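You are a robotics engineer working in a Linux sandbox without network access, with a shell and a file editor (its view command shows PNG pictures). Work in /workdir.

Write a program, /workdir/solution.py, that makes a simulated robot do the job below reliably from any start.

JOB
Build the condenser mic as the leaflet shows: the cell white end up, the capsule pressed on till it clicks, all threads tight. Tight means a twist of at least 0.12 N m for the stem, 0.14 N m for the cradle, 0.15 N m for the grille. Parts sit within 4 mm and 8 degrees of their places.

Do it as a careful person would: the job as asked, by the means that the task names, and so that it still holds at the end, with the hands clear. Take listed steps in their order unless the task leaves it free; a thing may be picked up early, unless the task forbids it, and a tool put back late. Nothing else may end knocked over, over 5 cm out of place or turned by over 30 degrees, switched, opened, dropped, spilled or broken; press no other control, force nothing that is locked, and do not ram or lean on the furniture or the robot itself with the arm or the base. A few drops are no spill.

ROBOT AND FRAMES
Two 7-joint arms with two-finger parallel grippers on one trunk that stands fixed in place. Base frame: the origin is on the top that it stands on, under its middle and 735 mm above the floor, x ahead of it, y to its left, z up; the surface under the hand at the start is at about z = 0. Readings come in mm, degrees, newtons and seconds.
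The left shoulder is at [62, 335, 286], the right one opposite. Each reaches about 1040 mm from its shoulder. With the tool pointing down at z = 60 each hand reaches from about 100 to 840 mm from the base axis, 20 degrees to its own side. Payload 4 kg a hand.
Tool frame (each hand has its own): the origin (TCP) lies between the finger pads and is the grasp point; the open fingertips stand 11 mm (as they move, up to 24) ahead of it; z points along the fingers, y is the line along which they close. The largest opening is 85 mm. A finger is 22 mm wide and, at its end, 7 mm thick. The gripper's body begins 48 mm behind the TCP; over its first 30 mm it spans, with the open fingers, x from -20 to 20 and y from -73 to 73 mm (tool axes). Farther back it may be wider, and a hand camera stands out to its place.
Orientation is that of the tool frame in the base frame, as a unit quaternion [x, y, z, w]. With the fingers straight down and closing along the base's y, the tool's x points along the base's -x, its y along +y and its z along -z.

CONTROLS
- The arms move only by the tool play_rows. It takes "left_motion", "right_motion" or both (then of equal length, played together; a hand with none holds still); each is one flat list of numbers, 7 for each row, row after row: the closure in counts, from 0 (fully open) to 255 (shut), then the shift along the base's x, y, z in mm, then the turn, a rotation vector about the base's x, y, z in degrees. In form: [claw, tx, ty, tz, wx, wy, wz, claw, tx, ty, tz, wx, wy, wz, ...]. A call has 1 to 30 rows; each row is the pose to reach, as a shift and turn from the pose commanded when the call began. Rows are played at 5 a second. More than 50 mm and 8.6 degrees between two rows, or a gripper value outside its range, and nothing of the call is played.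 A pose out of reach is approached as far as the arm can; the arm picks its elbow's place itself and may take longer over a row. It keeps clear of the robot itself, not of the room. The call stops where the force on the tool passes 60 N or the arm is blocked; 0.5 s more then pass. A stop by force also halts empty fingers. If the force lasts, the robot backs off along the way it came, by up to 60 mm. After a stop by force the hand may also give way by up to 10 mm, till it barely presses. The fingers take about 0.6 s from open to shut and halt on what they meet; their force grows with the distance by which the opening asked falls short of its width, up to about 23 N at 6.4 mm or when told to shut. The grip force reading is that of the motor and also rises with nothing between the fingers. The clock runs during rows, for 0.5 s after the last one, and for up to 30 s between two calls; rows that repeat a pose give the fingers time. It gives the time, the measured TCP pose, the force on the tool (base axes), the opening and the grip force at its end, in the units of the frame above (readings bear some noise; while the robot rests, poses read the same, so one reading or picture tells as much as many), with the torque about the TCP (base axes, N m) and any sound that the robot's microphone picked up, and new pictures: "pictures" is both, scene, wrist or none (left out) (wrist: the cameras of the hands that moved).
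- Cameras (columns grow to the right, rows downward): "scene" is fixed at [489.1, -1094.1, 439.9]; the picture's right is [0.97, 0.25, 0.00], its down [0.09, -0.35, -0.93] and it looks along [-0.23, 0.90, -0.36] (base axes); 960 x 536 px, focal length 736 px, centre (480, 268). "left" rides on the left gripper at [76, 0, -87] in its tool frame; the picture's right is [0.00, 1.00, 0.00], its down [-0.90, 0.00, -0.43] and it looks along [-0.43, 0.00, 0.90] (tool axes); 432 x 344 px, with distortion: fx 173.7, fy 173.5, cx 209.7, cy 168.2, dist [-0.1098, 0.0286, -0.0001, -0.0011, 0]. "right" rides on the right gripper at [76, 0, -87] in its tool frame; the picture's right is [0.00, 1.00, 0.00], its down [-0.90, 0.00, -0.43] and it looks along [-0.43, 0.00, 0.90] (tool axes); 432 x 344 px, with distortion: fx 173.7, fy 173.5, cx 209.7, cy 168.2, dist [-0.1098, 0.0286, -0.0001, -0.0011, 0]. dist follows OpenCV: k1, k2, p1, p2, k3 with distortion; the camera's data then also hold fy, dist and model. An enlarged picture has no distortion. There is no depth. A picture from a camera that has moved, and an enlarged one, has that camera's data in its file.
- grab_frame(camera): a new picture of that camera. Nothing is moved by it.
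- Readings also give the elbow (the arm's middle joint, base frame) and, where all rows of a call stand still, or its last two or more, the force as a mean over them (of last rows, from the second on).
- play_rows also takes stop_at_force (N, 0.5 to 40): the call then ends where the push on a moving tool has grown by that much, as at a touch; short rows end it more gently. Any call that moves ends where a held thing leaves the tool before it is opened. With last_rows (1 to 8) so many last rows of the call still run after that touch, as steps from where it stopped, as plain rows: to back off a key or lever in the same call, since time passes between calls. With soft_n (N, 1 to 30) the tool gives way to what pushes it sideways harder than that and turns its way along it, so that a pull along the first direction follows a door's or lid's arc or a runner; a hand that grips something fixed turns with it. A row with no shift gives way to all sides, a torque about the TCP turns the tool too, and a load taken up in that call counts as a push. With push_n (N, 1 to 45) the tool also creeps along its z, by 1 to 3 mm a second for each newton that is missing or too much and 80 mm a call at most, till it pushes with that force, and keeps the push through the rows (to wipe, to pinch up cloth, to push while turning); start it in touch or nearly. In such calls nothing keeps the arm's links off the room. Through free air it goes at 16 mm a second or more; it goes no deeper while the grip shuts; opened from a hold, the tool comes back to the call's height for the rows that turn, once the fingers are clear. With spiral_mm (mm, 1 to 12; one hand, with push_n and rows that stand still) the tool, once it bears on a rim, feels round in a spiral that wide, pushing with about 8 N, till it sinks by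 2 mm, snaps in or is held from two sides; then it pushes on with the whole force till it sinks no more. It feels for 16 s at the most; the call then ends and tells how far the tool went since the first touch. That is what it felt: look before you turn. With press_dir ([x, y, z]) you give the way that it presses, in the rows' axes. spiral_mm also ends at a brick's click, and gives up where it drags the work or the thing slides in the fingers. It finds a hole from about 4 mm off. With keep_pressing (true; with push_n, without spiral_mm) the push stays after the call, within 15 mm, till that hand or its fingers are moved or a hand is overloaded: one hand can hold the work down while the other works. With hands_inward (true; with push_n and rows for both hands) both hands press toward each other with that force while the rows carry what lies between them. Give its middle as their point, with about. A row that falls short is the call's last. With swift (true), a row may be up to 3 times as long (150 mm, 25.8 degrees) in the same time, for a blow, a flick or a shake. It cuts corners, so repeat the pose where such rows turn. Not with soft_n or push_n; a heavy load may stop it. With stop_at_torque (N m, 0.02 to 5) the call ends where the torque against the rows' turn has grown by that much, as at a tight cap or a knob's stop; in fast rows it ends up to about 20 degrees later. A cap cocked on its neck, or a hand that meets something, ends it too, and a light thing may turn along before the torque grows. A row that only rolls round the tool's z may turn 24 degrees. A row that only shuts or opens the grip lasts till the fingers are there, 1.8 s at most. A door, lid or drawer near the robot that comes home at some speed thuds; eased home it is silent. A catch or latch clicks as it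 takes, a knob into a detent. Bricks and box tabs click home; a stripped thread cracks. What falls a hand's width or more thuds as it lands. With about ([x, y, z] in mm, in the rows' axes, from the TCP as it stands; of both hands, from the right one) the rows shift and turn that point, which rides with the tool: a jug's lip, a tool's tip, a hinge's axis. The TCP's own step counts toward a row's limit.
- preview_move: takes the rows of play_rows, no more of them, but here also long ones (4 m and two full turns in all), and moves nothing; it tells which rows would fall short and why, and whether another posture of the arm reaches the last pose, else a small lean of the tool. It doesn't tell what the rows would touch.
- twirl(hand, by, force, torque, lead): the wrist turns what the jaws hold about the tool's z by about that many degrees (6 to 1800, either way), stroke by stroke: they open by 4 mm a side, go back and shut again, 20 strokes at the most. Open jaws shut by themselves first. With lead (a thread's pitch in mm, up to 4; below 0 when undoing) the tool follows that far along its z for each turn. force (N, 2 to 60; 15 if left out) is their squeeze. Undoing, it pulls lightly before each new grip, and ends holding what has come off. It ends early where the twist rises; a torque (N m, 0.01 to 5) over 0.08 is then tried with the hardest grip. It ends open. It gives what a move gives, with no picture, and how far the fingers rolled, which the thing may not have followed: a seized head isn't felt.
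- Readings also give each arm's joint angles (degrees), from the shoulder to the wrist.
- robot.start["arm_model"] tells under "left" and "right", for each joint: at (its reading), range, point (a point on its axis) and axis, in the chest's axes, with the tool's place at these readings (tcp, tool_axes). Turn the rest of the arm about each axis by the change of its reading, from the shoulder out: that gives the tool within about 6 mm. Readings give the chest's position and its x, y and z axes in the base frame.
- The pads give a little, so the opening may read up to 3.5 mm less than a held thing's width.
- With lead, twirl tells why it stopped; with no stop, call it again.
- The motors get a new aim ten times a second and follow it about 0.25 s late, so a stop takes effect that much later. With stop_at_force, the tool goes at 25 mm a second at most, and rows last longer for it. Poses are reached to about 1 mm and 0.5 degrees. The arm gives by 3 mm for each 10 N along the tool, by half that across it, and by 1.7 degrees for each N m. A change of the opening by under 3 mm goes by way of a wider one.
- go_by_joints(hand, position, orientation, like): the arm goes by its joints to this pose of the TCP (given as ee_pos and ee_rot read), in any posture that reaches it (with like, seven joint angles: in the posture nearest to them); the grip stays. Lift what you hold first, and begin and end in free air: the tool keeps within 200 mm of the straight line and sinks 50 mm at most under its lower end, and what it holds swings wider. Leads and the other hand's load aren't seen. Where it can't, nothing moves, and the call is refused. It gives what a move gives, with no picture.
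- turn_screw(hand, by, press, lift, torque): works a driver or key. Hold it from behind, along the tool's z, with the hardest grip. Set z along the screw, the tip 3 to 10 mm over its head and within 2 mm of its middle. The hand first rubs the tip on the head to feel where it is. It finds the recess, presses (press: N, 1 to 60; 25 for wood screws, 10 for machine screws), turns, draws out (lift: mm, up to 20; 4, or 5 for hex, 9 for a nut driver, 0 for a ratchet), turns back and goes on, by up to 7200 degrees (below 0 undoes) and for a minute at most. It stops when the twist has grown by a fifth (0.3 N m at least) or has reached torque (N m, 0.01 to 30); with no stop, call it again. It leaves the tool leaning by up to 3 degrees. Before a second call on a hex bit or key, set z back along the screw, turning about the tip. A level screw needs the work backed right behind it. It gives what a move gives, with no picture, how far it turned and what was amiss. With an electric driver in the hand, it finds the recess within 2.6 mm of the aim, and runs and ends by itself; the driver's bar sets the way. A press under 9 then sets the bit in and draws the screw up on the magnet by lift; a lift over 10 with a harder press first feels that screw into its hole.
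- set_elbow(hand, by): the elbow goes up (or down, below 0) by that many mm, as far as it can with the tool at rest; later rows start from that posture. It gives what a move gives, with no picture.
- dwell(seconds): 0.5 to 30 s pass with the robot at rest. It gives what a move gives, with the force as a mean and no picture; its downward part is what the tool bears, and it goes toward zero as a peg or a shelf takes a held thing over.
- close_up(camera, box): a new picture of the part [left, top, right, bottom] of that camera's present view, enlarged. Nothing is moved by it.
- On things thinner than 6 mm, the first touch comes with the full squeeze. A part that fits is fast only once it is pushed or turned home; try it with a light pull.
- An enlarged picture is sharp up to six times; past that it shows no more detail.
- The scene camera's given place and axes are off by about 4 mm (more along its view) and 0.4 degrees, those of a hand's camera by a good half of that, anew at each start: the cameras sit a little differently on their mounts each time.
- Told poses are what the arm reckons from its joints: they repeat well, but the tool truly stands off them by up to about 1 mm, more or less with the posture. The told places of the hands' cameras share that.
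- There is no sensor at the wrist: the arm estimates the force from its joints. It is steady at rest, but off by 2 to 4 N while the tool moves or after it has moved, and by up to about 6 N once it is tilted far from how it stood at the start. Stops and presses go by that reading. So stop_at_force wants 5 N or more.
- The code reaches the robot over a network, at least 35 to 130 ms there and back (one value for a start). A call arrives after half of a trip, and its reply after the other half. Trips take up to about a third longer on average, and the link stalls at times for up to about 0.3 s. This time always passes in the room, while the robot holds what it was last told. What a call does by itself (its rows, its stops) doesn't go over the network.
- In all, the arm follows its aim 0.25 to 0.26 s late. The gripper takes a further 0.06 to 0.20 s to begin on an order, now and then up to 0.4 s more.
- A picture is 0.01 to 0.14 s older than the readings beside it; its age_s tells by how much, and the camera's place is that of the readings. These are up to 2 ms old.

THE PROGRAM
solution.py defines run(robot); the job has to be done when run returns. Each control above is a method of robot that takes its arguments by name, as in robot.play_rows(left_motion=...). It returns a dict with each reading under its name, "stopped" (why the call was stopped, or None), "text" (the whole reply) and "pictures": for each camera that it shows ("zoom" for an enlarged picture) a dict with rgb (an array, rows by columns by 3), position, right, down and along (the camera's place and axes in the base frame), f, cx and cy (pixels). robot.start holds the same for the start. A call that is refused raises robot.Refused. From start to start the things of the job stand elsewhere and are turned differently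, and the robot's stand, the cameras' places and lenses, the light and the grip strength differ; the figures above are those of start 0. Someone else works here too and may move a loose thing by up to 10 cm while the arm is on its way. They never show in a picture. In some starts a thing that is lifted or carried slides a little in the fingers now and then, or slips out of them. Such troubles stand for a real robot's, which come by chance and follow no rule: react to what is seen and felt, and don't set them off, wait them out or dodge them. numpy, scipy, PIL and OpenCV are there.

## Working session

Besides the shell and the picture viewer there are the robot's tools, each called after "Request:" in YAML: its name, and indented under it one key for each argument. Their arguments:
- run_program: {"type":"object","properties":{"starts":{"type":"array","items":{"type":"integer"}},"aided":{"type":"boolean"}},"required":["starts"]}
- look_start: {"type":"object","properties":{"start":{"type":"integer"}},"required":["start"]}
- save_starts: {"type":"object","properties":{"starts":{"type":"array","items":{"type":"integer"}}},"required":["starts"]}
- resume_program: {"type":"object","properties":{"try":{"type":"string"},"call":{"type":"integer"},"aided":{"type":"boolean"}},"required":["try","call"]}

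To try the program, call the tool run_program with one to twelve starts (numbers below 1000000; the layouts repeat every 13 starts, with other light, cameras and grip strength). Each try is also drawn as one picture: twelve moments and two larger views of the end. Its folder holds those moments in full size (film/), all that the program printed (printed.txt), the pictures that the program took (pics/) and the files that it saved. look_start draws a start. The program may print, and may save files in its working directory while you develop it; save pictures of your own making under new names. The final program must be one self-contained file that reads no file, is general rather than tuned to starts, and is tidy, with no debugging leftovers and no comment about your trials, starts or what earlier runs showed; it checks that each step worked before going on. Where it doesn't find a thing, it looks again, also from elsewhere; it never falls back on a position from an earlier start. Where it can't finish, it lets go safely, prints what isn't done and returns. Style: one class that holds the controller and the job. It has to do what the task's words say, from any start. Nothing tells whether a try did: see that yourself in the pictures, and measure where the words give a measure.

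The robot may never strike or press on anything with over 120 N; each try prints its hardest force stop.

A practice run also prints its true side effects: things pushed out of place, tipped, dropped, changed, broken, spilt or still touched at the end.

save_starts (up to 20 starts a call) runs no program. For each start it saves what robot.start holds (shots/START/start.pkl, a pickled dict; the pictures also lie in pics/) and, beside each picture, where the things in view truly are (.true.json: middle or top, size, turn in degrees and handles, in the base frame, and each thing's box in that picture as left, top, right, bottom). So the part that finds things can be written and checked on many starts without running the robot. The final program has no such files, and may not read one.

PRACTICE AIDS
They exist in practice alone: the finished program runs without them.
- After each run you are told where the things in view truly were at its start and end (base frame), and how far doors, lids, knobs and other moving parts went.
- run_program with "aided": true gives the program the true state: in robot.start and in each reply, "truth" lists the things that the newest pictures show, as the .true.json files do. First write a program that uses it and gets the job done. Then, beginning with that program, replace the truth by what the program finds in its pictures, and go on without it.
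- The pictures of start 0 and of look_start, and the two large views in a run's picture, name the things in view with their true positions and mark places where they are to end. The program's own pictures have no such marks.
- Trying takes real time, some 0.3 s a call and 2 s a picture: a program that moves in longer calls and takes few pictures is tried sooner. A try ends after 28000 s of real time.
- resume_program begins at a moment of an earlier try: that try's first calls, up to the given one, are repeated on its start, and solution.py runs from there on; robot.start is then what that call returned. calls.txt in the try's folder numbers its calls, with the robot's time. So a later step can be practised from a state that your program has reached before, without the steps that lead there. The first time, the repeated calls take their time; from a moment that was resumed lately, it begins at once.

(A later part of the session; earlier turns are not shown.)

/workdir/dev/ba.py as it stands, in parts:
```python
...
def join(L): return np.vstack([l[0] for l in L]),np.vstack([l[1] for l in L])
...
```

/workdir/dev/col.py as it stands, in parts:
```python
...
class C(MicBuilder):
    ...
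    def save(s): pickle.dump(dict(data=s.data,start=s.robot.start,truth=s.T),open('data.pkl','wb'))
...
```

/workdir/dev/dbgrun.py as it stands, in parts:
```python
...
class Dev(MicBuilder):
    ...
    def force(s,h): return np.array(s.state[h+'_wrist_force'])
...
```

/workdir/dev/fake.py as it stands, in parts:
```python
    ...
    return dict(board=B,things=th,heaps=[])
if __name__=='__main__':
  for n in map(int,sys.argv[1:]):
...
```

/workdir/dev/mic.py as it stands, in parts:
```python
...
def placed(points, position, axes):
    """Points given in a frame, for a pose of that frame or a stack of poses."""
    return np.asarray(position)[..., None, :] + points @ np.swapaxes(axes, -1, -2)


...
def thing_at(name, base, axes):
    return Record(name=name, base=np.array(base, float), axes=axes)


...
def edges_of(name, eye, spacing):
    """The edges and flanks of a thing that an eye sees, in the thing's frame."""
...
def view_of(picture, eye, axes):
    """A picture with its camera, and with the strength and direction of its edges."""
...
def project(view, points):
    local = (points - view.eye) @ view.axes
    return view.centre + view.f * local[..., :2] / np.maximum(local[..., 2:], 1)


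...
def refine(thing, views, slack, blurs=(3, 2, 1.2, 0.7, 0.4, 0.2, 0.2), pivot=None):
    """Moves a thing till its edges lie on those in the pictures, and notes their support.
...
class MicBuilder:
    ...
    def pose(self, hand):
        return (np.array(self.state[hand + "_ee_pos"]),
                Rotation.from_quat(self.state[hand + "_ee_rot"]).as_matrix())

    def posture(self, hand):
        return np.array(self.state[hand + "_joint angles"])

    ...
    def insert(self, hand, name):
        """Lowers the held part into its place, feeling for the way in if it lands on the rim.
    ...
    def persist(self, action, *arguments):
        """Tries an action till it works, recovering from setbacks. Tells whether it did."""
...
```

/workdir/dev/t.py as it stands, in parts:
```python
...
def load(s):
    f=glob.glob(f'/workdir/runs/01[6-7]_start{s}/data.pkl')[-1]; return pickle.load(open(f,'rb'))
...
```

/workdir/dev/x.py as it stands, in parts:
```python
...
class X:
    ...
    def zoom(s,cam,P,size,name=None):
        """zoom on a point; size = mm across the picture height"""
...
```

View /workdir/runs/027_start61/film.png

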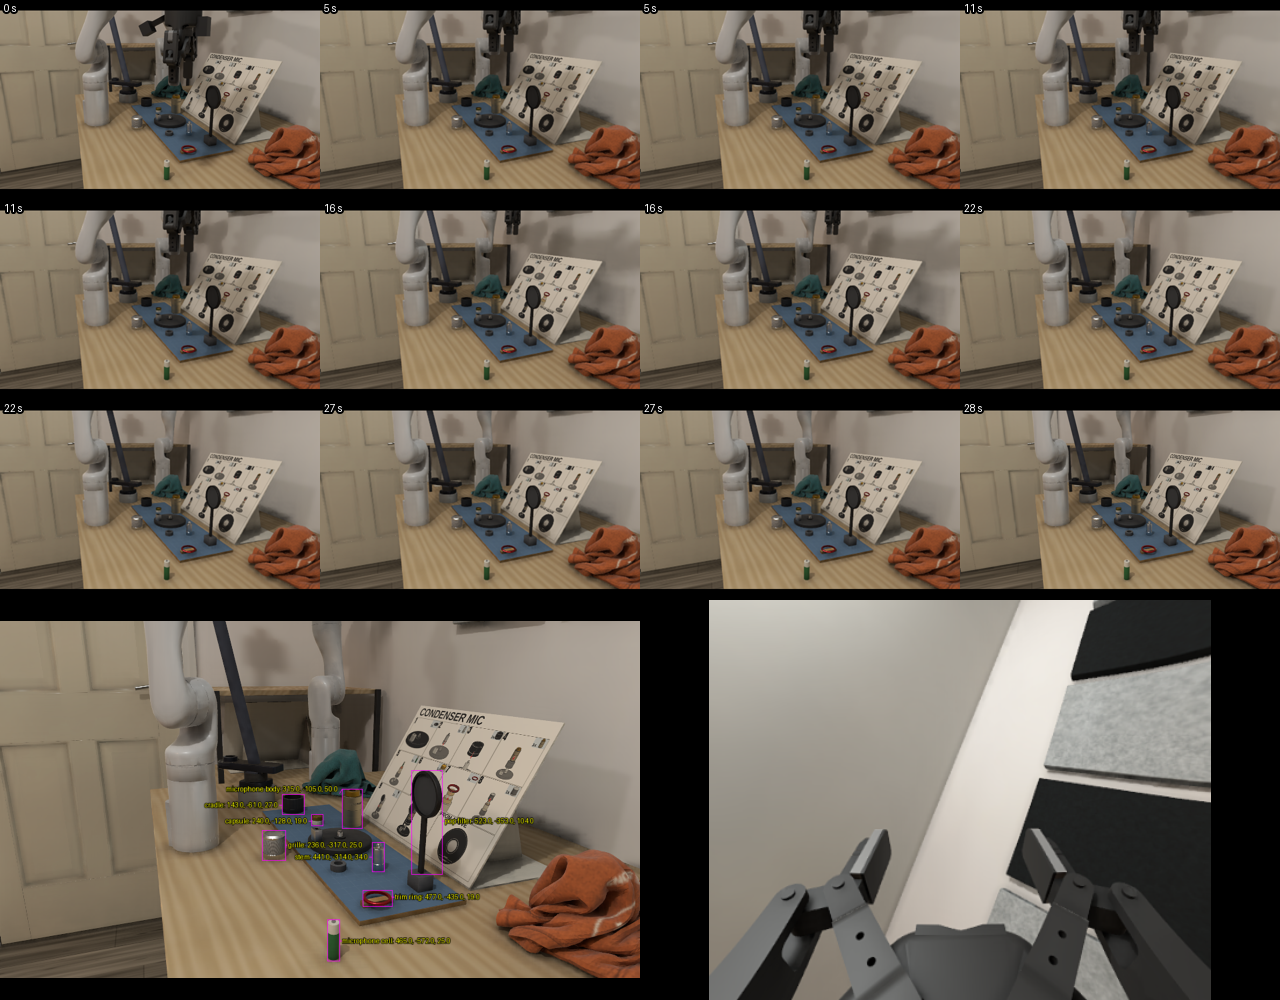

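```bash
cd /workdir; sed -n 1955,2054p dev/mic.py; sed -n 1185,1306p dev/mic.py; python3 -c "
from PIL import Image
import glob
fs=sorted(glob.glob('runs/027_start61/pics/*zoom.png'))[:8]
W=Image.new('RGB',(4*400,2*320+344))
for i,f in enumerate(fs): W.paste(Image.open(f).resize((400,320)),(400*(i%4),320*(i//4)))
W.paste(Image.open('runs/027_start61/pics/000_left.png'),(0,640));W.paste(Image.open('runs/027_start61/pics/000_right.png'),(440,640))
W.save('/tmp/a.png')"
```

```text
        self.things[name] = self.seat_of(name, height)
        self.grip(hand, GRIPS[name].width + PLAY)
        i = self.travel_over_seat(hand, name, [part[:SPINS] for part in grasps], height + HOVER)
        self.check_mount(hand, name)
        self.reach_in(hand, name, *on_thing(self.seat_of(name, height), grasps[0][i], grasps[1][i]), 35)
        self.close_on(hand, name)

    def fasten(self, hand, name, firm):
        """Presses or screws a part home. The grille needs the other hand to hold the body."""
        holder = None
        if name == "grille" or not firm:
            if self.width[hand] == 0:
                self.let_go(hand, name)
                self.back_off(hand)
            if name == "grille":
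                holder = self.hold_body()
                hand = OTHER[holder]
            self.regrip(hand, name)
        if name in THREADS:
            self.run_down(hand, name)
            self.tighten(hand, name)
        else:
            self.press_home(hand)
        self.things[name] = self.seat_of(name, STEPS[name].ends)
        self.let_go(hand, name)
        if holder:
            self.let_go(holder, "body")
            self.back_off(holder)
        self.hand = hand

    def mount(self, name):
        """Does one step of the leaflet, or what is left of it."""
        if name == "grille" and name not in self.put_on and self.popped:
            self.recover()
            self.mount("capsule")
        firm = name not in self.put_on and self.insert(self.fetch(name), name)
        if name in THREADS or name == "capsule" and (self.popped or not self.clicked):
            self.fasten(self.hand, name, firm)
        else:
            self.let_go(self.hand, name)
        self.back_off(self.hand)
        self.inspect(self.hand, name)

    def recover(self, keep=()):
        """Gets the hands clear after a setback. Only a part named in `keep` stays in the hand."""
        for hand in sorted(HANDS, key=lambda hand: self.pose(hand)[1][2, 2]):
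            if self.load[hand]:
                name = self.load[hand].name
                self.shift(hand, np.clip(STEPS[name].meets + 30 - self.height_held(hand), 0, 70) * UP, step=8)
                self.check_grip(hand, name)
                if name not in keep or not self.sits_well(hand):
                    self.put_aside(hand)
            elif self.pose(hand)[0][2] < 300:
                self.grip(hand, max(self.width[hand], self.opening(hand) + PLAY * (self.width[hand] == 0)))
                self.back_off(hand, 60)

    def persist(self, action, *arguments):
        """Tries an action till it works, recovering from setbacks. Tells whether it did."""
        for attempt in range(10):
            try:
                if attempt:
                    self.recover(keep=STEPS if attempt % 2 else ["filter"])
                action(*arguments)
                return True
            except Setback as setback:
                print(f"Setback: {setback}.")
            if self.state["time_s"] > TIME_LIMIT:
                break
        return False

    def get_bearings(self):
        for hand in HANDS:
            self.calibrate(hand)
        self.board = self.glimpse_board()
        if not self.board:
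            raise Setback("the board was not found")
        self.hand = min(HANDS, key=lambda hand: norm(self.arms[hand].shoulder - self.board.base))
        self.survey()

    def withdraw(self):
        for hand in HANDS:
            self.work_with(hand)

    def build(self):
        left = list(STEPS)
        if self.persist(self.get_bearings):
            while left and self.persist(self.mount, left[0]):
                left.pop(0)
        if left:
            self.persist(self.recover)
        if self.popped and "capsule" not in left:
            left.insert(0, "capsule")
        self.persist(self.withdraw)
        if self.unseen:
            print("Felt to go in, but not seen in place: " + ", ".join(sorted(self.unseen)) + ".")
        print("Not done: " + ", ".join(left) + "." if left else "The microphone is built.")


def run(robot):
    MicBuilder(robot).build()
        shut = self.tips_gap(positions, axes, width, solids + self.floor())
        cost = np.where(shut > 1, 0.3 * angle_between(axes[:, :, 2], -UP) + 10 / np.maximum(shut, 1), np.inf)
        balls, first = hand_balls(min(width + PLAY, OPEN)), np.zeros((len(cost), 7))
        for back, up in ((0, 0), (HOVER, 0), (HOVER / 3, 0), (0, lift)):
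            live = np.flatnonzero(cost < np.inf)
            if len(live):
                postures, room = self.postures_for(
                    hand, positions[live] - back * axes[live, :, 2] + up * UP, axes[live])
                if back == up == 0:
                    first[live] = postures
                    cost[live] += 0.2 * np.maximum(np.abs(postures[:, 4]) - 60, 0) + 15 * (postures[:, 5] < 0)
                smooth = (room > 0) & (np.abs(postures - first[live]).max(1) < 50)
                cost[live[~smooth]] = np.inf
                live, postures, room = live[smooth], postures[smooth], room[smooth]
            if len(live):
                free = self.postures_gap(hand, postures, solids, balls)
                cost[live] += np.where(free > 2.5, 40 / (np.maximum(free, 2.5) - 1) + 20 / (room + 2), np.inf)
                body = balls[balls[:, 2] < -20]
                cost[live[self.postures_gap(hand, postures, self.floor(), body) < 1]] = np.inf
        return cost

    # -----------------------------------------------------------------------------------------
    # Long moves
    # -----------------------------------------------------------------------------------------
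    def route(self, hand, goal, is_detour):
        """Postures that lead to `goal` by straight runs of the joints, clear of everything."""
        arm, start = self.arms[hand], self.posture(hand)
        solids, balls = self.floor() + self.obstacles(hand), self.carried_balls(hand)
        ends = np.array([start, goal])
        end_gaps = self.postures_gap(hand, ends, solids, balls)
        end_places = forward(arm, ends)[0]

        @functools.cache
        def is_clear(a, b):
            run = np.linspace(nodes[a], nodes[b], int(np.abs(nodes[a] - nodes[b]).max() / 2) + 3)
            away = norm(forward(arm, run)[0][:, None] - end_places)
            wanted = np.minimum(25, (np.minimum(end_gaps - 1.5, 0.7 * end_gaps) + 0.1 * away).min(1))
            return all(np.all(self.postures_gap(hand, run[::skip], solids, balls) > wanted[::skip])
                       for skip in (6, 1))

        nodes = ends
        for extra in (0, 40, 120, 300):
            share = self.random.choice([0, 0, 0.5, 1, 1], (extra, 1))
            more = start + share * (goal - start)
            more += self.random.uniform(0.6 * is_detour, 1, (extra, 1)) * (
                self.random.normal(size=(extra, 7)) * (20, 25, 0, 30, 25, 25, 10) - (0, 40, 0, 20, 0, 0, 0))
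            more = np.clip(more, arm.limits[:, 0] + 8, arm.limits[:, 1] - 8)
            if extra:
                nodes = np.vstack([nodes, more[self.postures_gap(hand, more, solids, balls) > 12]])
            cost = norm(nodes[:, None] - nodes) + 40
            queue, reached = [(cost[0, 1], 0.0, (0,))], set()
            while queue:
                _, so_far, path = heapq.heappop(queue)
                last = path[-1]
                if last in reached or is_detour and path == (0, 1) or last and not is_clear(path[-2], last):
                    continue
                if last == 1:
                    return nodes[list(path)]
                reached.add(last)
                for n in set(range(len(nodes))) - reached:
                    total = so_far + cost[last, n]
                    heapq.heappush(queue, (total + (n != 1) * 1.5 * cost[n, 1], total, path + (n,)))
        raise Setback(f"no clear way for the {hand} arm")

    def swing(self, hand, start, end, pose=None, splits=2):
        """One straight run of the joints, taken in halves where the robot refuses the whole. Tells whether it went."""
        position, axes = pose or forward(self.arms[hand], end)[:2]
        try:
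            reply = self.call("go_by_joints", hand=hand, position=position.tolist(), like=end.tolist(),
                              orientation=Rotation.from_matrix(axes).as_quat().tolist())
        except Setback:
            return (splits > 0 and self.swing(hand, start, (start + end) / 2, None, splits - 1)
                    and self.swing(hand, (start + end) / 2, end, pose, splits - 1))
        self.aim[hand] = self.pose(hand) if reply["stopped"] else (position, axes)
        if self.load[hand]:
            self.check_grip(hand, self.load[hand].name)
        if reply["stopped"]:
            raise Setback(f"the {hand} arm was stopped on its way")
        return True

    def travel(self, hand, goal, pose=None):
        """Takes the arm to a posture (and exactly to `pose`, if given), by a detour if the shortest way is refused."""
        for is_detour in (False, True, True):
            route = self.route(hand, goal, is_detour)
            stops = [route[0]]
            for a, b in zip(route, route[1:]):
                track = forward(self.arms[hand], np.linspace(a, b, 9))[0]
                off_line = track - np.linspace(track[0], track[-1], 9)
                bulge = max(norm(off_line).max() / 100, (track[[0, -1], 2].min() - track[:, 2].min()) / 20)
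                stops += list(np.linspace(a, b, int(np.ceil(np.sqrt(max(bulge, 1)))) + 1)[1:])
            if all(self.swing(hand, start, end, pose if end is stops[-1] else None)
                   for start, end in zip(stops, stops[1:])):
                return
        raise Setback(f"every way for the {hand} arm was refused")

    def travel_to(self, hand, positions, axes, penalty=0.0):
        """Goes to the handiest of some poses, and tells which."""
        positions = np.broadcast_to(positions, (len(axes), 3))
        postures, room = self.postures_for(hand, positions, axes)
        free = self.postures_gap(hand, postures, self.floor() + self.obstacles(hand), self.carried_balls(hand))
        cost = 0.1 * np.abs(postures - self.posture(hand)).max(1) + np.maximum(30 - free, 0) + penalty
        cost[(room < 0) | (free < 1)] = np.inf
        best = cost.argmin()
        if cost[best] == np.inf:
            raise Setback(f"the {hand} arm finds no clear pose")
        self.travel(hand, postures[best], (positions[best].copy(), axes[best]))
        return best

    def parking_posture(self, hand):
        """The arm stood up, out of the other's way."""
        arm = self.arms[hand]
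        toward = self.board.base - arm.shoulder if self.board else (1, 0)
        posture = np.array([np.degrees(np.arctan2(toward[1], toward[0])), -5, 0, 35, 0, 15, 0]) * arm.signs
        posture[6] = np.clip(self.posture(hand)[6], -100, 100)
        return posture

    def work_with(self, hand):
        """Gives a hand the table to itself."""
        self.hand, other = hand, OTHER[hand]
        if self.pose(other)[0][2] < 1000:
            self.travel(other, self.parking_posture(other))
```

View /tmp/a.png

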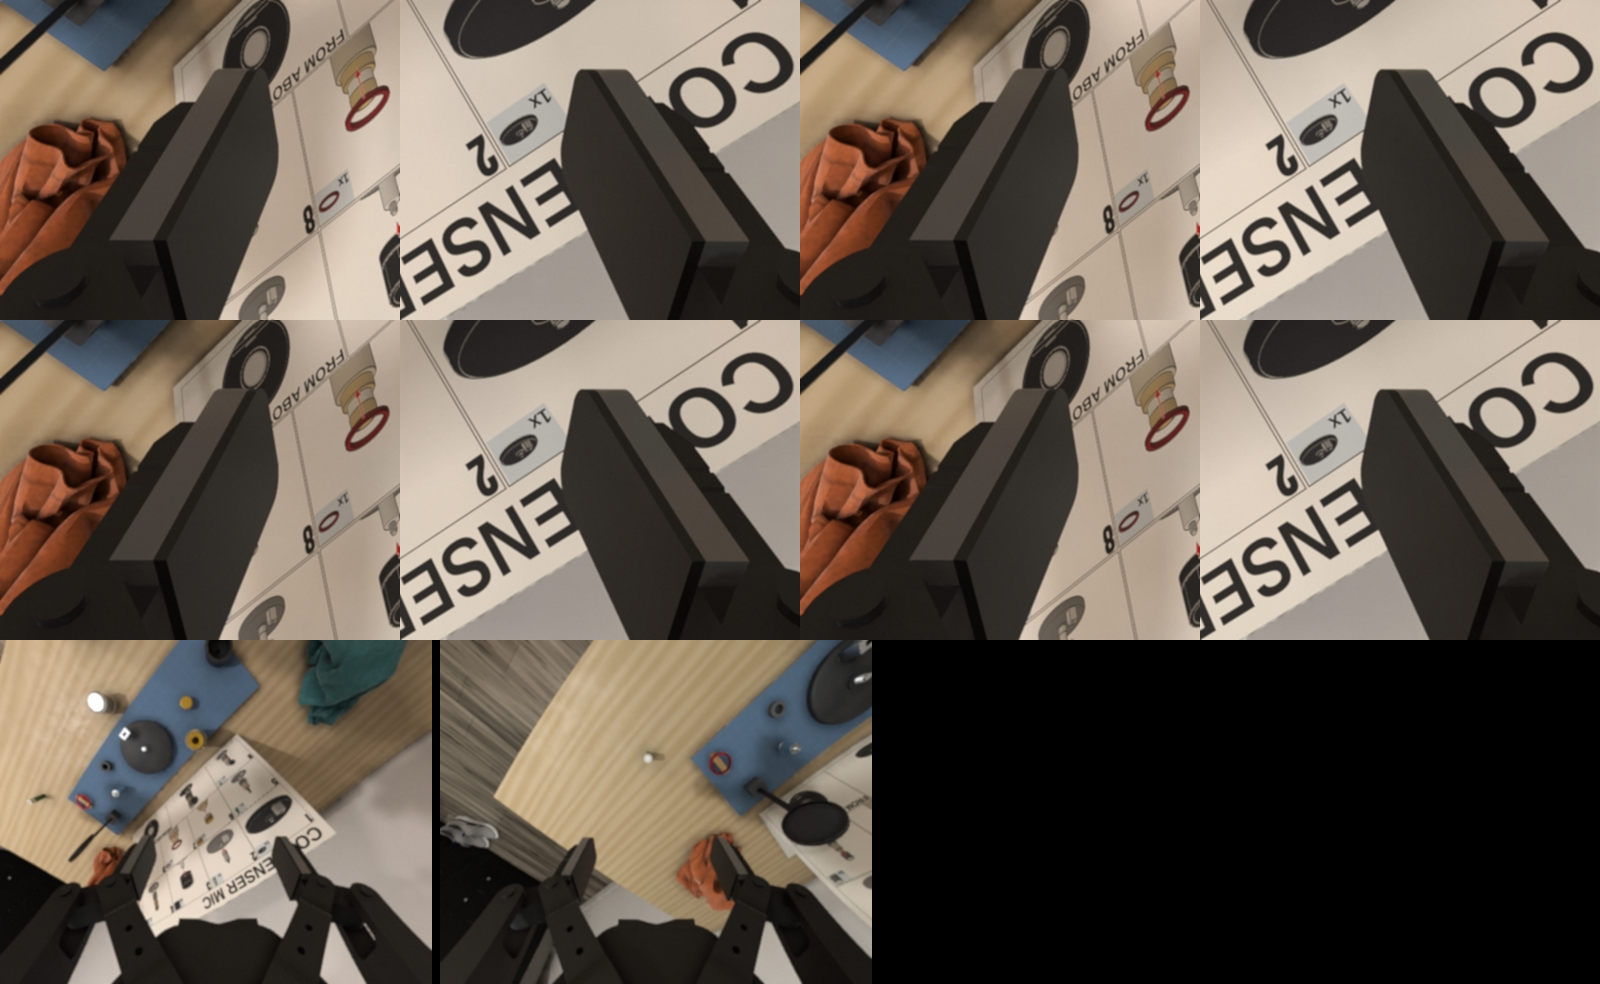

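```bash
cd /workdir/dev; cat rs.py | head -60; grep -n "^def refine" -B2 -A62 mic.py; grep -n "^def edge_clues" -A45 mic.py; grep -n "def call" -A25 mic.py; grep -n '"fingers"' mic.py
```

```text
"""views of an earlier run, by call"""
from t import *
def run_views(d):
    S=pickle.load(open(d+'/shots.pkl','rb')); F=sorted(glob.glob(d+'/pics/*_zoom.png'),key=lambda f:int(f.split('/')[-1].split('_')[0])); assert len(S)==len(F),(len(S),len(F))
    def get(i):
        s=S[i]; rgb=np.array(Image.open(F[i]).convert('RGB')); v=view_of(dict(rgb=rgb,f=s['f'],cx=s['centre'][0]+.5,cy=s['centre'][1]+.5),s['eye'],s['axes']); v.rgb=rgb
        paint(v,v.blind,finger_solids(*s['tool'],s['opening'])); return v
    return S,get
587-
588-
589:def refine(thing, views, slack, blurs=(3, 2, 1.2, 0.7, 0.4, 0.2, 0.2), pivot=None):
590-    """Moves a thing till its edges lie on those in the pictures, and notes their support.
591-
592-    `slack` is how far it may be from where it is given: three shifts and three turns about the
593-    pivot, or six such rows for any other six ways to move.
594-    """
595-    slack = np.diag(slack) if np.ndim(slack) == 1 else np.array(slack)
596-    pivot = middle_of(thing) if pivot is None else pivot
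597-    fitted, moved = thing_at(thing.name, thing.base, thing.axes), np.zeros(len(slack))
598-    for blur in np.repeat(blurs, 2):
599-        points, across, offset, sure, width = map(np.concatenate, zip(
600-            *(edge_clues(view, fitted, blur) for view in views)))
601-        lever = points - pivot - (moved @ slack)[:3]
602-        effect = np.c_[across, np.radians(np.cross(lever, across))] @ slack.T
603-        weight = (sure / width) ** 2 / 2
604-        moved += np.linalg.solve(effect.T * weight @ effect + np.eye(len(slack)),
605-                                 1.3 * effect.T @ (weight * offset) - moved)
606-        shift, rotation = (moved @ slack)[:3], turn((moved @ slack)[3:])
607-        fitted.base, fitted.axes = pivot + shift + rotation @ (thing.base - pivot), rotation @ thing.axes
608-    fitted.support = sure.sum() / (len(sure) + 10)
609-    fitted.evidence = np.sum(sure - 0.25) * SPACING.get(thing.name, 2.0)
610-    return fitted
611-
612-
613-def likeness(tones_seen, finishes):
614-    """How like each of some finishes (along a new last axis) tones are, given beside the wood's."""
615-    means, spreads = np.float32([FINISHES[finish] for finish in finishes]).swapaxes(0, 1)
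616-    return np.exp(-0.5 * np.square((tones_seen[..., None, :] - means) / spreads).sum(-1))
617-
618-
619-def add_colours(view, wood):
620-    """Notes for each pixel how much likelier each finish is there than the bare table or board."""
621-    view.tones -= np.float32(wood)
622-    like = likeness(view.tones, FINISHES) + 0.1
623-    view.odds = np.int8(np.round(ODDS_SCALE * np.log(like / like[..., :2].max(-1, keepdims=True))))
624-    view.known = view.blind.copy()
625-    return view
626-
627-
628-def paint(view, mask, solids, margin=1.0):
629-    """Marks where solids show in a picture."""
630-    for solid in solids:
631-        corners = np.vstack([ring_of(16) + UP, ring_of(16) - UP]) if solid.round else CORNERS
632-        corners = placed(corners * (solid.half + margin), solid.centre, solid.axes)
633-        depth = (corners - view.eye) @ view.axes[:, 2]
634-        if depth.max() > 20:
635-            near = depth < 20
636-            share = ((depth[~near, None] - 20) / (depth[~near, None] - depth[near]))[..., None]
637-            cut = corners[~near, None] + share * (corners[near] - corners[~near, None])
638-            pixels = project(view, np.vstack([corners[~near], cut.reshape(-1, 3)]))
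639-            cv2.fillConvexPoly(mask, cv2.convexHull(np.round(pixels).astype(np.int32)), 1)
640-
641-
642-def showing(views, point, reach):
643-    """The views that show something within `reach` of a point."""
644-    return [view for view in views if is_in_view(view, point, reach)]
645-
646-
647-def is_in_view(view, points, reach):
648-    depth = (points - view.eye) @ view.axes[:, 2]
649-    size = np.array(view.blind.shape[::-1])
650-    beyond = (np.abs(project(view, points) - size / 2) - size / 2).max(-1)
651-    return (depth > 30) & (beyond * depth < 1.3 * reach * view.f)
561:def edge_clues(view, thing, blur):
562-    """Compares a thing's edges with a picture's, looking `blur` mm to either side.
563-
564-    Gives for each edge point: where it is, the direction in which it was sought, how far off the
565-    picture's edge lies (mm), how sure that is (0 to 1), and the blur that was used.
566-    """
567-    eye = (view.eye - thing.base) @ thing.axes
568-    spacing = SPACING.get(thing.name, 2.0)
569-    points, directions = edges_of(thing.name, eye, spacing)
570-    points, directions = placed(points, thing.base, thing.axes), directions @ thing.axes.T
571-    seen = sample(view.blind, project(view, points), outside=1) < 0.01
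572-    points, directions = points[seen], directions[seen]
573-    across = unit(np.cross(directions, points - view.eye))
574-    pixels = project(view, points)
575-    tangent = unit(project(view, points + 0.1 * directions) - pixels)
576-    normal = tangent[:, ::-1] * (1, -1)
577-    scale = np.sum((project(view, points + 0.1 * across) - pixels) * normal, -1) * 10
578-    width = np.maximum(blur * np.abs(scale), 0.9)
579-    steps = np.linspace(-3, 3, 2 * int(np.clip(4 * width.max(initial=0), 8, 60)) + 1)
580-    tensor = sample(view.edges, pixels[:, None] + (width[:, None] * steps)[..., None] * normal[:, None])
581-    twice = np.stack([normal[:, 0] ** 2 - normal[:, 1] ** 2, 2 * normal[:, 0] * normal[:, 1]], -1)
582-    energy = np.maximum(np.sum(tensor * twice[:, None], -1), 0)
583-    crest = ndimage.maximum_filter1d(energy, 5 if blur * view.f > 600 else 7, axis=1)
584-    clue = (energy / (crest + 1e-6)) ** 4 * crest / (crest + 1) * np.exp(-steps ** 2 / 2)
585-    offset = (clue @ steps) / (clue.sum(1) + 1e-6) * width / scale
586-    return points, across, offset, clue.max(1, initial=0), width / np.abs(scale)
587-
588-
589-def refine(thing, views, slack, blurs=(3, 2, 1.2, 0.7, 0.4, 0.2, 0.2), pivot=None):
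590-    """Moves a thing till its edges lie on those in the pictures, and notes their support.
591-
592-    `slack` is how far it may be from where it is given: three shifts and three turns about the
593-    pivot, or six such rows for any other six ways to move.
594-    """
595-    slack = np.diag(slack) if np.ndim(slack) == 1 else np.array(slack)
596-    pivot = middle_of(thing) if pivot is None else pivot
597-    fitted, moved = thing_at(thing.name, thing.base, thing.axes), np.zeros(len(slack))
598-    for blur in np.repeat(blurs, 2):
599-        points, across, offset, sure, width = map(np.concatenate, zip(
600-            *(edge_clues(view, fitted, blur) for view in views)))
601-        lever = points - pivot - (moved @ slack)[:3]
602-        effect = np.c_[across, np.radians(np.cross(lever, across))] @ slack.T
603-        weight = (sure / width) ** 2 / 2
604-        moved += np.linalg.solve(effect.T * weight @ effect + np.eye(len(slack)),
605-                                 1.3 * effect.T @ (weight * offset) - moved)
606-        shift, rotation = (moved @ slack)[:3], turn((moved @ slack)[3:])
1011:    def call(self, control, **arguments):
1012-        try:
1013-            reply = getattr(self.robot, control)(**arguments)
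1014-        except self.robot.Refused as refusal:
1015-            raise Setback(f"{control} was refused: {refusal}") from None
1016-        self.state.update(reply)
1017-        heard = " ".join(line for line in reply["text"].splitlines() if line.startswith("heard"))
1018-        for sound in re.findall("snap|click|pop", heard):
1019-            self.popped = sound == "pop"
1020-            self.clicked |= not self.popped and "cell" in self.put_on
1021-        return reply
1022-
1023-    def pose(self, hand):
1024-        return (np.array(self.state[hand + "_ee_pos"]),
1025-                Rotation.from_quat(self.state[hand + "_ee_rot"]).as_matrix())
1026-
1027-    def posture(self, hand):
1028-        return np.array(self.state[hand + "_joint angles"])
1029-
1030-    def opening(self, hand):
1031-        return self.state[hand + "_opening"]
1032-
1033-    def twist(self, hand):
1034-        """The torque that resists a tightening turn."""
1035-        return self.state[hand + "_torque"][2]
1036-
65:LINES = {"fingers": [((x0, side * y0, z0), (x1, side * y1, z1)) for side in (-1, 1)
73:SPACING = {"fingers": 1.0, "socket": 1.0, "head": 1.0, "board": 8.0, "leaflet": 8.0}
1347:        fingers = refine(thing_at("fingers", position, axes), views, (3, 3, 3, 0.25, 0.25, 0.25),
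```

```bash
cd /workdir; cat runs/027_start61/pics/002_zoom.json; echo; cat runs/027_start61/pics/000_left.json; ls runs/027_start61/film; cat dev/dbgrun.py | head -60
```

```text
{"position": [292.8, -73.6, 445.9], "right": [0.0004, 1.0, 0.0013], "down": [0.902, -0.0008, 0.4319], "along": [0.4319, 0.001, -0.902], "f": 799.5, "cx": 549.2, "cy": -54.5, "age_s": 0.048}
{"position": [292.8, -73.6, 445.9], "right": [0.0002, 1.0, 0.0013], "down": [0.9019, -0.0006, 0.4319], "along": [0.4319, 0.001, -0.9019], "f": 173.7, "cx": 209.7, "cy": 168.2, "fy": 173.5, "dist": [-0.1098, 0.0286, -0.0001, -0.0011, 0], "model": "radial", "age_s": 0.036}00_0s.png
01_5s.png
02_5s.png
03_11s.png
04_11s.png
05_16s.png
06_16s.png
07_22s.png
08_22s.png
09_27s.png
10_27s.png
11_28s.png
"""development harness: logs to a file, saves fits as pictures"""
import sys,time,pickle,traceback,os; sys.path.insert(0,'/workdir/dev')
import importlib.util, shutil
shutil.copy(os.environ.get('MIC','/workdir/dev/mic.py'),'mic_used.py')
spec=importlib.util.spec_from_file_location('mic','mic_used.py'); mic=importlib.util.module_from_spec(spec); sys.modules['mic']=mic; spec.loader.exec_module(mic)
from mic import *
np.set_printoptions(precision=2,suppress=True,linewidth=400,legacy='1.25')
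NAME={'trim ring':'ring','pop filter':'filter'}
def short(n): n=n.replace('microphone ',''); return NAME.get(n,n)
LIMIT=2700
class Dev(MicBuilder):
    def __init__(s,robot):
        s.f=open('log.txt','w'); s.t0=time.time(); s.n=0; s.T={}; s.k=0; s.recent=[]; s.tw=[]; s.shots=[]; super().__init__(robot); os.makedirs('fit',exist_ok=True)
        orig=mic.refine
        def refine(thing,views,slack,*a,**k):
            g=orig(thing,views,slack,*a,**k); g.views=views if len(views)<=2 else []; g.many=len(views)>2; s.recent.append(g); del s.recent[:-8]; return g
        mic.refine=refine
        for name in ('fit_in_hand','fit_at_rest','fit_filter_in_hand'):
            def wrap(f=getattr(mic,name),name=name):
                def g(*a,**k):
                    r=f(*a,**k); s.show(name,r,a[0]); return r
                return g
            setattr(mic,name,wrap())
        ov=mic.view_of
        def view_of(p,*a):
            v=ov(p,*a); v.rgb=p['rgb']; v.call=s.n; return v
        mic.view_of=view_of
    def show(s,tag,g,guess):
        ims=[]
        for v in g.views[:3]:
            im=(v.rgb*(1-.3*v.blind[...,None])).astype(np.uint8)
            p,_=edges_of(g.name,(v.eye-g.base)@g.axes,2.0)
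            for u in project(v,placed(p,g.base,g.axes)):
                if np.all(np.abs(u)<5000): cv2.circle(im,tuple(np.round(u*16).astype(int)),12,(255,0,255),-1,cv2.LINE_AA,4)
            cv2.putText(im,f'{s.n} {tag} {g.name} {g.support:.2f}',(4,16),0,.5,(255,255,0)); ims.append(im)
        cv2.imwrite(f'fit/{s.n:04d}_{tag}_{g.name}.jpg',np.hstack(ims)[...,::-1])
        d=end_of(g)[0]-end_of(guess)[0]; t=s.T.get('body' if g.name=='head' else g.name); e=''
        if t and t['call']>=s.n-2: e=f"truth err {middle_of(g)-t['centre']-(g.name=='head')*9.5*UP} tilt {t['tilt']}"
        s.log(' ',tag,g.name,f'sup {g.support:.2f} d',d,f'rot {angle_between(end_of(g)[1],end_of(guess)[1]):.1f} tilt {angle_between(end_of(g)[1],UP):.1f}',e)
    def call(s,c,**k):
        if time.time()-s.t0>LIMIT or s.n>3000 or os.path.exists('/workdir/STOP'): raise KeyError('guard')
        s.n+=1
        try: r=super().call(c,**k)
        except Setback as e: s.log('  refused',str(e)[:150]); raise
        if 'spiral_mm' in k: s.log('spiral',s.height_held(s.hand))
        for t in r.get('truth',[]): s.T[short(t['name'])]=dict(t,call=s.n)
        extra=[l for l in r['text'].splitlines() if l.startswith('heard') or 'out of reach' in l]
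        if extra or r['stopped']: s.log('  !',c,r['stopped'],extra,{h:s.force(h).round(1).tolist() for h in HANDS if h+'_motion' in k})
        return r
    def snap(s,h,*a,**k):
        v=super().snap(h,*a,**k)
        s.shots.append(dict(call=s.n,hand=h,tool=s.pose(h),opening=s.opening(h),eye=v.eye,axes=v.axes,f=v.f,centre=v.centre,load=s.load[h] and thing_at(s.load[h].name,s.load[h].base,s.load[h].axes),truth={k:t for k,t in s.T.items() if t['call']==s.n})); return v
    def log(s,*a): print(f"[{s.n} t={s.state['time_s']:.0f} rt={time.time()-s.t0:.0f}]",*a,file=s.f,flush=True)
    def note(s,g,*a):
        ok=super().note(g,*a)
        if not g: s.log('  note None')
        elif g.many or hasattr(g,"score") or not ok:
            t=s.T.get(g.name); s.log('  note',g.name,ok,f'{g.support:.2f}',((middle_of(g)-s.board.base)@s.board.axes).round(),f'tilt {angle_between(end_of(g)[1],UP):.0f}',t and middle_of(g)-t['centre'])
        return ok
    def plan_for(s,n):
```

```bash
cd /workdir/dev; sed -n 985,1010p mic.py; sed -n 60,75p mic.py; grep -n "^def view_of" -A22 mic.py; cat t.py | head -30; cat > c61.py <<'E'
from t import *
import json
def pair(d,k):
    F=sorted(glob.glob(d+'/pics/*_zoom.png'),key=lambda f:int(f.split('/')[-1].split('_')[0]))[2*k:2*k+2]; V=[]
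    for f in F:
        j=json.load(open(f[:-3]+'json')); j['rgb']=np.array(Image.open(f).convert('RGB'))
        A=np.array([j['right'],j['down'],j['along']]).T; v=view_of(j,np.array(j['position']),A); v.rgb=j['rgb']; V.append(v)
    s,c=0.4311,0.9023
    M=np.array([[0,1,0],[-c,0,-s],[-s,0,c]]).T
    axes=Rotation.from_matrix(A@M.T).as_matrix(); pos=V[0].eye-axes@[76,0,-87]
    return V,pos,axes
def draw(V,g):
    ims=[]
    for v in V:
        im=v.rgb.copy(); p,_=edges_of(g.name,(v.eye-g.base)@g.axes,1.0)
        for u in project(v,placed(p,g.base,g.axes)): cv2.circle(im,tuple(np.round(u*16).astype(int)),16,(255,0,255),-1,cv2.LINE_AA,4)
        ims.append(im)
    return np.hstack(ims)
if __name__=='__main__':
  for d in sorted(glob.glob('/workdir/runs/02[57]_start*')):
    o=[]
    for k in (0,1):
        V,pos,axes=pair(d,k)
        g=refine(thing_at("fingers",pos,axes),V,(3,3,3,.25,.25,.25),blurs=(4,3,2,1.2,.7,.4,.2,.1,.1),pivot=V[0].eye)
        o.append(f'{g.support:.2f} {((g.base-pos)@axes).round(1)} {Rotation.from_matrix(axes.T@g.axes).as_rotvec(degrees=True).round(2)}')
        if d.endswith('61') and k==0: Image.fromarray(np.vstack([draw(V,thing_at("fingers",pos,axes)),draw(V,g)])).save('/tmp/a.png')
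    print(d[-11:],' | '.join(o))
E
export OMP_NUM_THREADS=1 OPENBLAS_NUM_THREADS=1; python3 c61.py
```

```text
    def __init__(self, robot):
        self.robot = robot
        self.state = dict(robot.start)
        chest, chest_axes = np.array(self.state["chest position"]), np.array(self.state["chest axes"])
        self.arms = {h: arm_from(robot.start["arm_model"][h], chest, chest_axes) for h in HANDS}
        self.aim = {h: self.pose(h) for h in HANDS}  # the commanded poses
        self.width = dict.fromkeys(HANDS, OPEN)  # the commanded openings
        self.load = dict.fromkeys(HANDS)  # what each hand holds, in its tool frame
        self.cameras = {h: thing_at("camera", CAMERA.offset, turn(CAMERA.turn)) for h in HANDS}
        self.wood = {}  # the table's tones in each camera
        self.random = np.random.default_rng(1)
        self.hand = None  # the hand that worked last
        self.board = None
        self.things = {}  # the foot, the leaflet and the parts by name, as last seen
        self.heaps = []  # solids for all else on the table
        self.put_on = []  # the parts that are on the foot
        self.unseen = set()  # those of them that were only felt to go in
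        self.turned = dict.fromkeys(STEPS, 0.0)  # how far each has been screwed down
        self.idle_twists = {name: [] for name in THREADS}  # the readings while each ran freely
        self.clicked = False  # whether the capsule's catch has been heard to take
        self.popped = False  # and to let go again
        self.vantages = itertools.cycle((-20, -90, 40))  # how far across the board surveys are made

    # -----------------------------------------------------------------------------------------
    # Readings and plain moves
    # -----------------------------------------------------------------------------------------
    "filter": [((0, -95, 4), (4.6, 59, 2.6))],
    "board": [((0, 0, 4.5), (280, 90, 4.5)), ((220, 45, 22), (15, 13, 13)),
              ((110, -55, 16), (11, 11, 7)), ((245, -45, 13), (6, 25, 4))],
    "leaflet": [((0, 0.5, 148.5), (210, 0.5, 148.5))],
}
LINES = {"fingers": [((x0, side * y0, z0), (x1, side * y1, z1)) for side in (-1, 1)
                     for x0, y0, z0, x1, y1, z1 in ((11.5, 44.15, -25, 11.5, 44.15, 5),
                                                    (11.5, 49.25, -25, 11.5, 49.25, 5),
                                                    (-11.1, 43, -14, -11.1, 43, 5),
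                                                    (-6, 43, 10.45, 6, 43, 10.45),
                                                    (11.5, 44.7, -27.8, 11.5, 48.7, -27.8))],
         "leaflet": [((-201.3, 0, 7.4), (201.3, 0, 7.4))]
                    + [((x, 0, 7.4), (x, 0, 240)) for x in (-201.3, 201.3)]}
SPACING = {"fingers": 1.0, "socket": 1.0, "head": 1.0, "board": 8.0, "leaflet": 8.0}
# Each finish's tones beside those of the table's wood, and their spread
FINISHES = {
536:def view_of(picture, eye, axes):
537-    """A picture with its camera, and with the strength and direction of its edges."""
538-    view = Record(tones=tones(cv2.GaussianBlur(picture["rgb"].astype(np.float32), (0, 0), 0.8)),
539-                  eye=eye, axes=axes, f=picture["f"], centre=np.array([picture["cx"], picture["cy"]]) - 0.5,
540-                  blind=np.zeros(picture["rgb"].shape[:2], np.float32))
541-    across, down = (cv2.Sobel(view.tones, -1, *way, scale=1 / 8) * (1, 1.5, 1.5) for way in ((1, 0), (0, 1)))
542-    grain = np.median(np.sum(across ** 2 + down ** 2, -1))
543-    view.edges = np.stack([np.sum(across ** 2 - down ** 2, -1), np.sum(2 * across * down, -1)], -1)
544-    view.edges = cv2.GaussianBlur((view.edges / (6 * grain + 3e-4)).astype(np.float32), (0, 0), 0.7)
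545-    return view
546-
547-
548-def project(view, points):
549-    local = (points - view.eye) @ view.axes
550-    return view.centre + view.f * local[..., :2] / np.maximum(local[..., 2:], 1)
551-
552-
553-def sample(image, pixels, outside=0.0):
554-    """An image's values at pixels, in their arrangement."""
555-    flat = pixels.reshape(-1, 2).astype(np.float32)
556-    padded = np.vstack([flat, np.zeros((-len(flat) % 1024 + 1024, 2), np.float32)]).reshape(-1, 1024, 2)
557-    values = cv2.remap(image, padded, None, cv2.INTER_LINEAR, borderValue=(outside,) * 4)
558-    return values.reshape(-1, *image.shape[2:])[:len(flat)].reshape(pixels.shape[:-1] + image.shape[2:])
"""offline helpers"""
import sys,json,pickle,glob,time; sys.path.insert(0,'/workdir/dev')
import numpy as np, cv2
from PIL import Image
from x import sheet
import mic
from mic import *
np.set_printoptions(precision=2,suppress=True,linewidth=170)
NAME={'trim ring':'ring','pop filter':'filter'}
def short(n): n=n.replace('microphone ',''); return NAME.get(n,n)
def truth(s):
    T={}
    for c in ['scene','left','right']:
        for t in json.load(open(f'/workdir/shots/{s%13}/pics/000_{c}.true.json'))['things']: T.setdefault(short(t['name']),t)
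    return T
def seed_world(m,T):
    b=T['board']; m.board=Record(centre=np.array(b['centre'])*[1,1,0],axes=turn([0,0,b['yaw']]))
    m.main,m.helper='right','left'
    l=T['leaflet']; m.clutter=[box(l['centre'],turn([0,0,l['yaw']])@turn([-28,0,0]),(210,30,150)), rod(np.array(T['filter']['centre'])*[1,1,0],np.array(T['filter']['centre'])*[1,1,0]+[0,0,200],36)]
class Fake:
    class Refused(Exception): pass
    def __init__(s,n): s.start=pickle.load(open(f'/workdir/shots/{n}/start.pkl','rb'))
    def go_by_joints(s,hand,position,orientation,like):
        print('   go',hand,np.round(position),np.round(like))
        return {'stopped':None,'text':'',hand+'_ee_pos':position,hand+'_ee_rot':orientation,hand+'_joint angles':like}
def load(s):
    f=glob.glob(f'/workdir/runs/01[6-7]_start{s}/data.pkl')[-1]; return pickle.load(open(f,'rb'))
STARTS=[0,14,15,16,17,18,20,21,22,23,24,25]
def draw(rgb,view,things,k=2,cols=((255,0,255),(0,255,0),(0,255,255),(255,255,0),(255,0,0),(255,255,255)),sp=None):
    im=cv2.resize(rgb,None,fx=k,fy=k,interpolation=cv2.INTER_CUBIC)
025_start40 0.91 [ 0.8 -2.   0.7] [ 0.12 -0.31  0.  ] | 0.86 [-2.3  0.9  1.4] [ 0.03 -0.18 -0.17]
025_start41 0.87 [-0.2  0.2  3.9] [-0.1   0.   -0.04] | 0.89 [ 2.7 -1.6 -2.9] [ 0.04 -0.07  0.1 ]
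025_start42 0.87 [-2.8  3.7  2.3] [-0.12 -0.13 -0.18] | 0.84 [ 1.8  2.4 -0.2] [-0.13 -0.09 -0.  ]
025_start43 0.90 [-1.  -0.9  3.1] [-0.06 -0.16  0.11] | 0.89 [0.5 2.1 3. ] [-0.11  0.1  -0.16]
025_start44 0.86 [2.2 1.2 2. ] [-0.11 -0.19 -0.14] | 0.88 [-1.4  1.   1.3] [-0.01 -0.11 -0.15]
025_start45 0.91 [-2.1 -0.8 -0.9] [ 0.17 -0.06 -0.17] | 0.90 [-3.4  1.8  2.4] [ 0.   -0.19 -0.21]
025_start46 0.88 [ 1.4  0.6 -2.8] [ 0.14 -0.28  0.11] | 0.87 [ 0.2 -0.2  2.8] [-0.09 -0.01  0.04]
025_start47 0.86 [ 1.1  0.8 -4. ] [ 0.07 -0.3   0.03] | 0.86 [-1.5  2.6  0.9] [-0.05 -0.08 -0.13]
025_start48 0.84 [-1.6 -2.4  1.6] [ 0.18 -0.35 -0.01] | 0.88 [-3.  -0.3  5.7] [-0.21 -0.16  0.07]
025_start49 0.89 [-0.4 -0.4  0.8] [ 0.1   0.01 -0.05] | 0.88 [-1.  -2.8  3.9] [ 0.04 -0.12  0.02]
025_start51 0.82 [-1.1 -2.  -1. ] [-0.1  -0.03  0.1 ] | 0.84 [-0.5 -0.1  2.6] [-0.06  0.01 -0.12]
027_start52 0.91 [-1.5 -0.6  0.2] [-0.03  0.02  0.03] | 0.87 [0.1 0.4 2.6] [-0.14 -0.13  0.01]
027_start55 0.88 [-1.6 -1.3  4.2] [ 0.13 -0.01  0.11] | 0.85 [-3.3 -0.4  4.6] [ 0.02 -0.06  0.01]
027_start56 0.89 [-0.1  0.   4.6] [ 0.02 -0.16 -0.02] | 0.89 [ 0.9 -1.  -0.2] [-0.02 -0.13 -0.12]
027_start57 0.85 [-1.6 -0.6  0.3] [-0.07 -0.05  0.22] | 0.86 [1.  1.8 1.9] [ 0.05  0.   -0.15]
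027_start58 0.89 [ 1.4 -0.3  2.9] [-0.08 -0.06 -0.  ] | 0.88 [0.5 1.3 2. ] [ 0.15 -0.24  0.05]
027_start59 0.90 [-1.  -0.8  3. ] [ 0.18 -0.31 -0.08] | 0.88 [-2.2 -1.8  4.7] [ 0.03 -0.17 -0.05]
027_start60 0.89 [-1.7  0.6  5.1] [-0.13  0.17  0.01] | 0.87 [ 1.5  3.  -2.3] [ 0.02 -0.29  0.1 ]
027_start61 0.43 [ 1.3  0.8 -2.8] [-0.21 -0.04  0.31] | 0.44 [ 1.3  0.8 -2.8] [-0.22 -0.05  0.33]
027_start62 0.85 [-1.1  0.5  1.3] [-0.07  0.06  0.01] | 0.85 [ 2.  -1.1 -1.3] [ 0.03 -0.16  0.07]
027_start63 0.90 [-0.1  1.3  4.5] [ 0.07 -0.25 -0.11] | 0.88 [ 0.7  0.2 -0.6] [-0.02 -0.19  0.01]
027_start64 0.90 [-4.7 -1.3  5.2] [ 0.08 -0.07  0.12] | 0.80 [1.3 1.5 2.1] [-0.01  0.03 -0.27]
```

View /tmp/a.png

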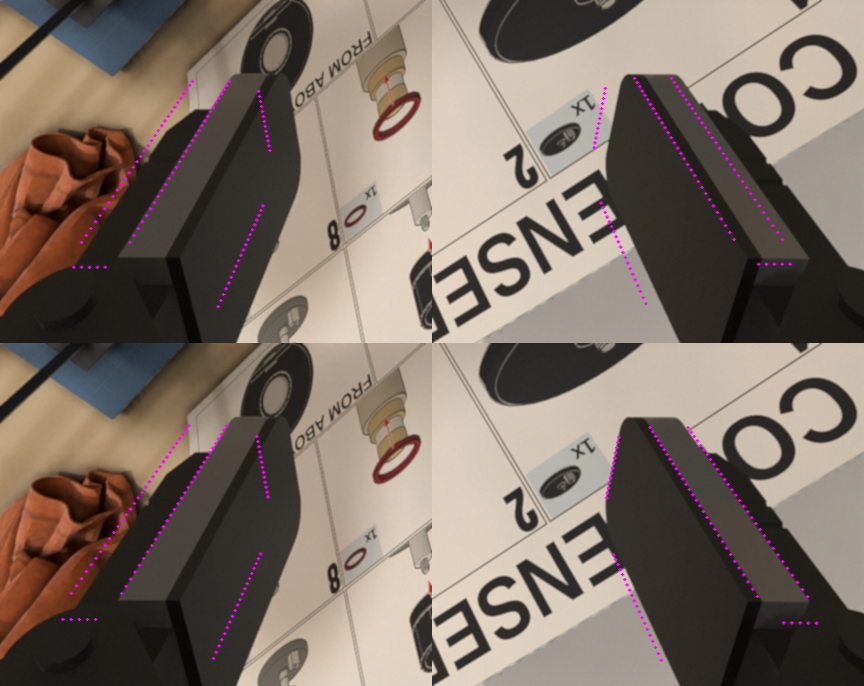

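```bash
cd /workdir; cat > solution.py <<'E'
import sys; sys.path.insert(0,'/workdir/dev')
from mic import *
np.set_printoptions(precision=1,suppress=True,linewidth=200)
class D(MicBuilder):
    def call(s,c,**k):
        r=super().call(c,**k)
        if c=='go_by_joints':
            h=k['hand']; print(h,'goal',np.array(k['position']),np.array(k['like']),'->',s.pose(h)[0],s.posture(h),s.force(h),r['stopped']); 
            if r['stopped']: print(r['text'][:500])
        return r
def run(robot):
    m=D(robot); print(m.posture('left'),m.posture('right')); m.persist(m.withdraw); print(m.robot.grab_frame(camera='left')['stopped'])
E
```

```text
(no output)
```

Request:
run_program:
  starts: [61]
  aided: true

```text
start 61: the program crashed; ended at 3 s after 1 calls; force stops 0; side effects: none; picture: runs/028_start61/film.png
truly, at the start (base frame, mm): microphone body middle [315.0, -105.0, 50.0], turned 55.0 degrees; microphone cell middle [465.0, -572.0, 25.0], turned 124.0 degrees; trim ring middle [477.0, -435.0, 19.0], turned -135.0 degrees; pop filter middle [523.0, -353.0, 104.0], turned -45.0 degrees; stem middle [441.0, -314.0, 34.0], turned 24.0 degrees; cradle middle [143.0, -61.0, 27.0], turned 29.0 degrees; capsule middle [240.0, -128.0, 19.0], turned 162.0 degrees; grille middle [236.0, -317.0, 25.0], turned -139.0 degrees; microphone leaflet middle [520.0, -97.0, 133.0], turned -46.0 degrees; orange band t-shirt middle [754.0, -407.0, 36.0], its own corners (two of the hem, then the upper outer ends) [[811.0, -352.0, 2.0], [767.0, -410.0, 2.0], [656.0, -376.0, 1.0], [852.0, -428.0, 1.0]], the middle of its top edge [687.0, -457.0, 5.0], 19% lying open; microphone foot middle [336.0, -230.0, 29.0], turned -45.0 degrees; microphone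 board middle [336.0, -230.0, 18.0], turned -45.0 degrees
truly, at the end (base frame, mm): microphone body middle [315.0, -105.0, 50.0], turned 55.0 degrees; microphone cell middle [465.0, -572.0, 25.0], turned 124.0 degrees; trim ring middle [477.0, -435.0, 19.0], turned -135.0 degrees; pop filter middle [523.0, -353.0, 104.0], turned -45.0 degrees; stem middle [441.0, -314.0, 34.0], turned 24.0 degrees; cradle middle [143.0, -61.0, 27.0], turned 29.0 degrees; capsule middle [240.0, -128.0, 19.0], turned 162.0 degrees; grille middle [236.0, -317.0, 25.0], turned -139.0 degrees; microphone leaflet middle [520.0, -97.0, 133.0], turned -46.0 degrees; microphone foot middle [336.0, -230.0, 29.0], turned -45.0 degrees; microphone board middle [336.0, -230.0, 18.0], turned -45.0 degrees
[ 52.5  27.4   0.3  61.   -0.1  91.5 127.7] [  -8.8   29.4   32.9   80.5  -16.1   74.8 -137.6]
Traceback (most recent call last):
  File "solution.py", line 12, in run
    m=D(robot); print(m.posture('left'),m.posture('right')); m.persist(m.withdraw); print(m.robot.grab_frame(camera='left')['stopped'])
                                                             ~~~~~~~~~^^^^^^^^^^^^
  File "/workdir/dev/mic.py", line 2017, in persist
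    action(*arguments)
    ~~~~~~^^^^^^^^^^^^
  File "/workdir/dev/mic.py", line 2036, in withdraw
    self.work_with(hand)
    ~~~~~~~~~~~~~~^^^^^^
  File "/workdir/dev/mic.py", line 1305, in work_with
    self.travel(other, self.parking_posture(other))
    ~~~~~~~~~~~^^^^^^^^^^^^^^^^^^^^^^^^^^^^^^^^^^^^
  File "/workdir/dev/mic.py", line 1275, in travel
    if all(self.swing(hand, start, end, pose if end is stops[-1] else None)
       ~~~^^^^^^^^^^^^^^^^^^^^^^^^^^^^^^^^^^^^^^^^^^^^^^^^^^^^^^^^^^^^^^^^^
  File "/workdir/dev/mic.py", line 1275, in <genexpr>
    if all(self.swing(hand, start, end, pose if end is stops[-1] else None)
           ~~~~~~~~~~^^^^^^^^^^^^^^^^^^^^^^^^^^^^^^^^^^^^^^^^^^^^^^^^^^^^^^
  File "/workdir/dev/mic.py", line 1253, in swing
    reply = self.call("go_by_joints", hand=hand, position=position.tolist(), like=end.tolist(),
  File "solution.py", line 8, in call
    h=k['hand']; print(h,'goal',np.array(k['position']),np.array(k['like']),'->',s.pose(h)[0],s.posture(h),s.force(h),r['stopped']);
                                                                                                           ^^^^^^^
AttributeError: 'D' object has no attribute 'force'
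```

```bash
cd /workdir; cp dev/solution_027.py solution.py
```

```text
(no output)
```

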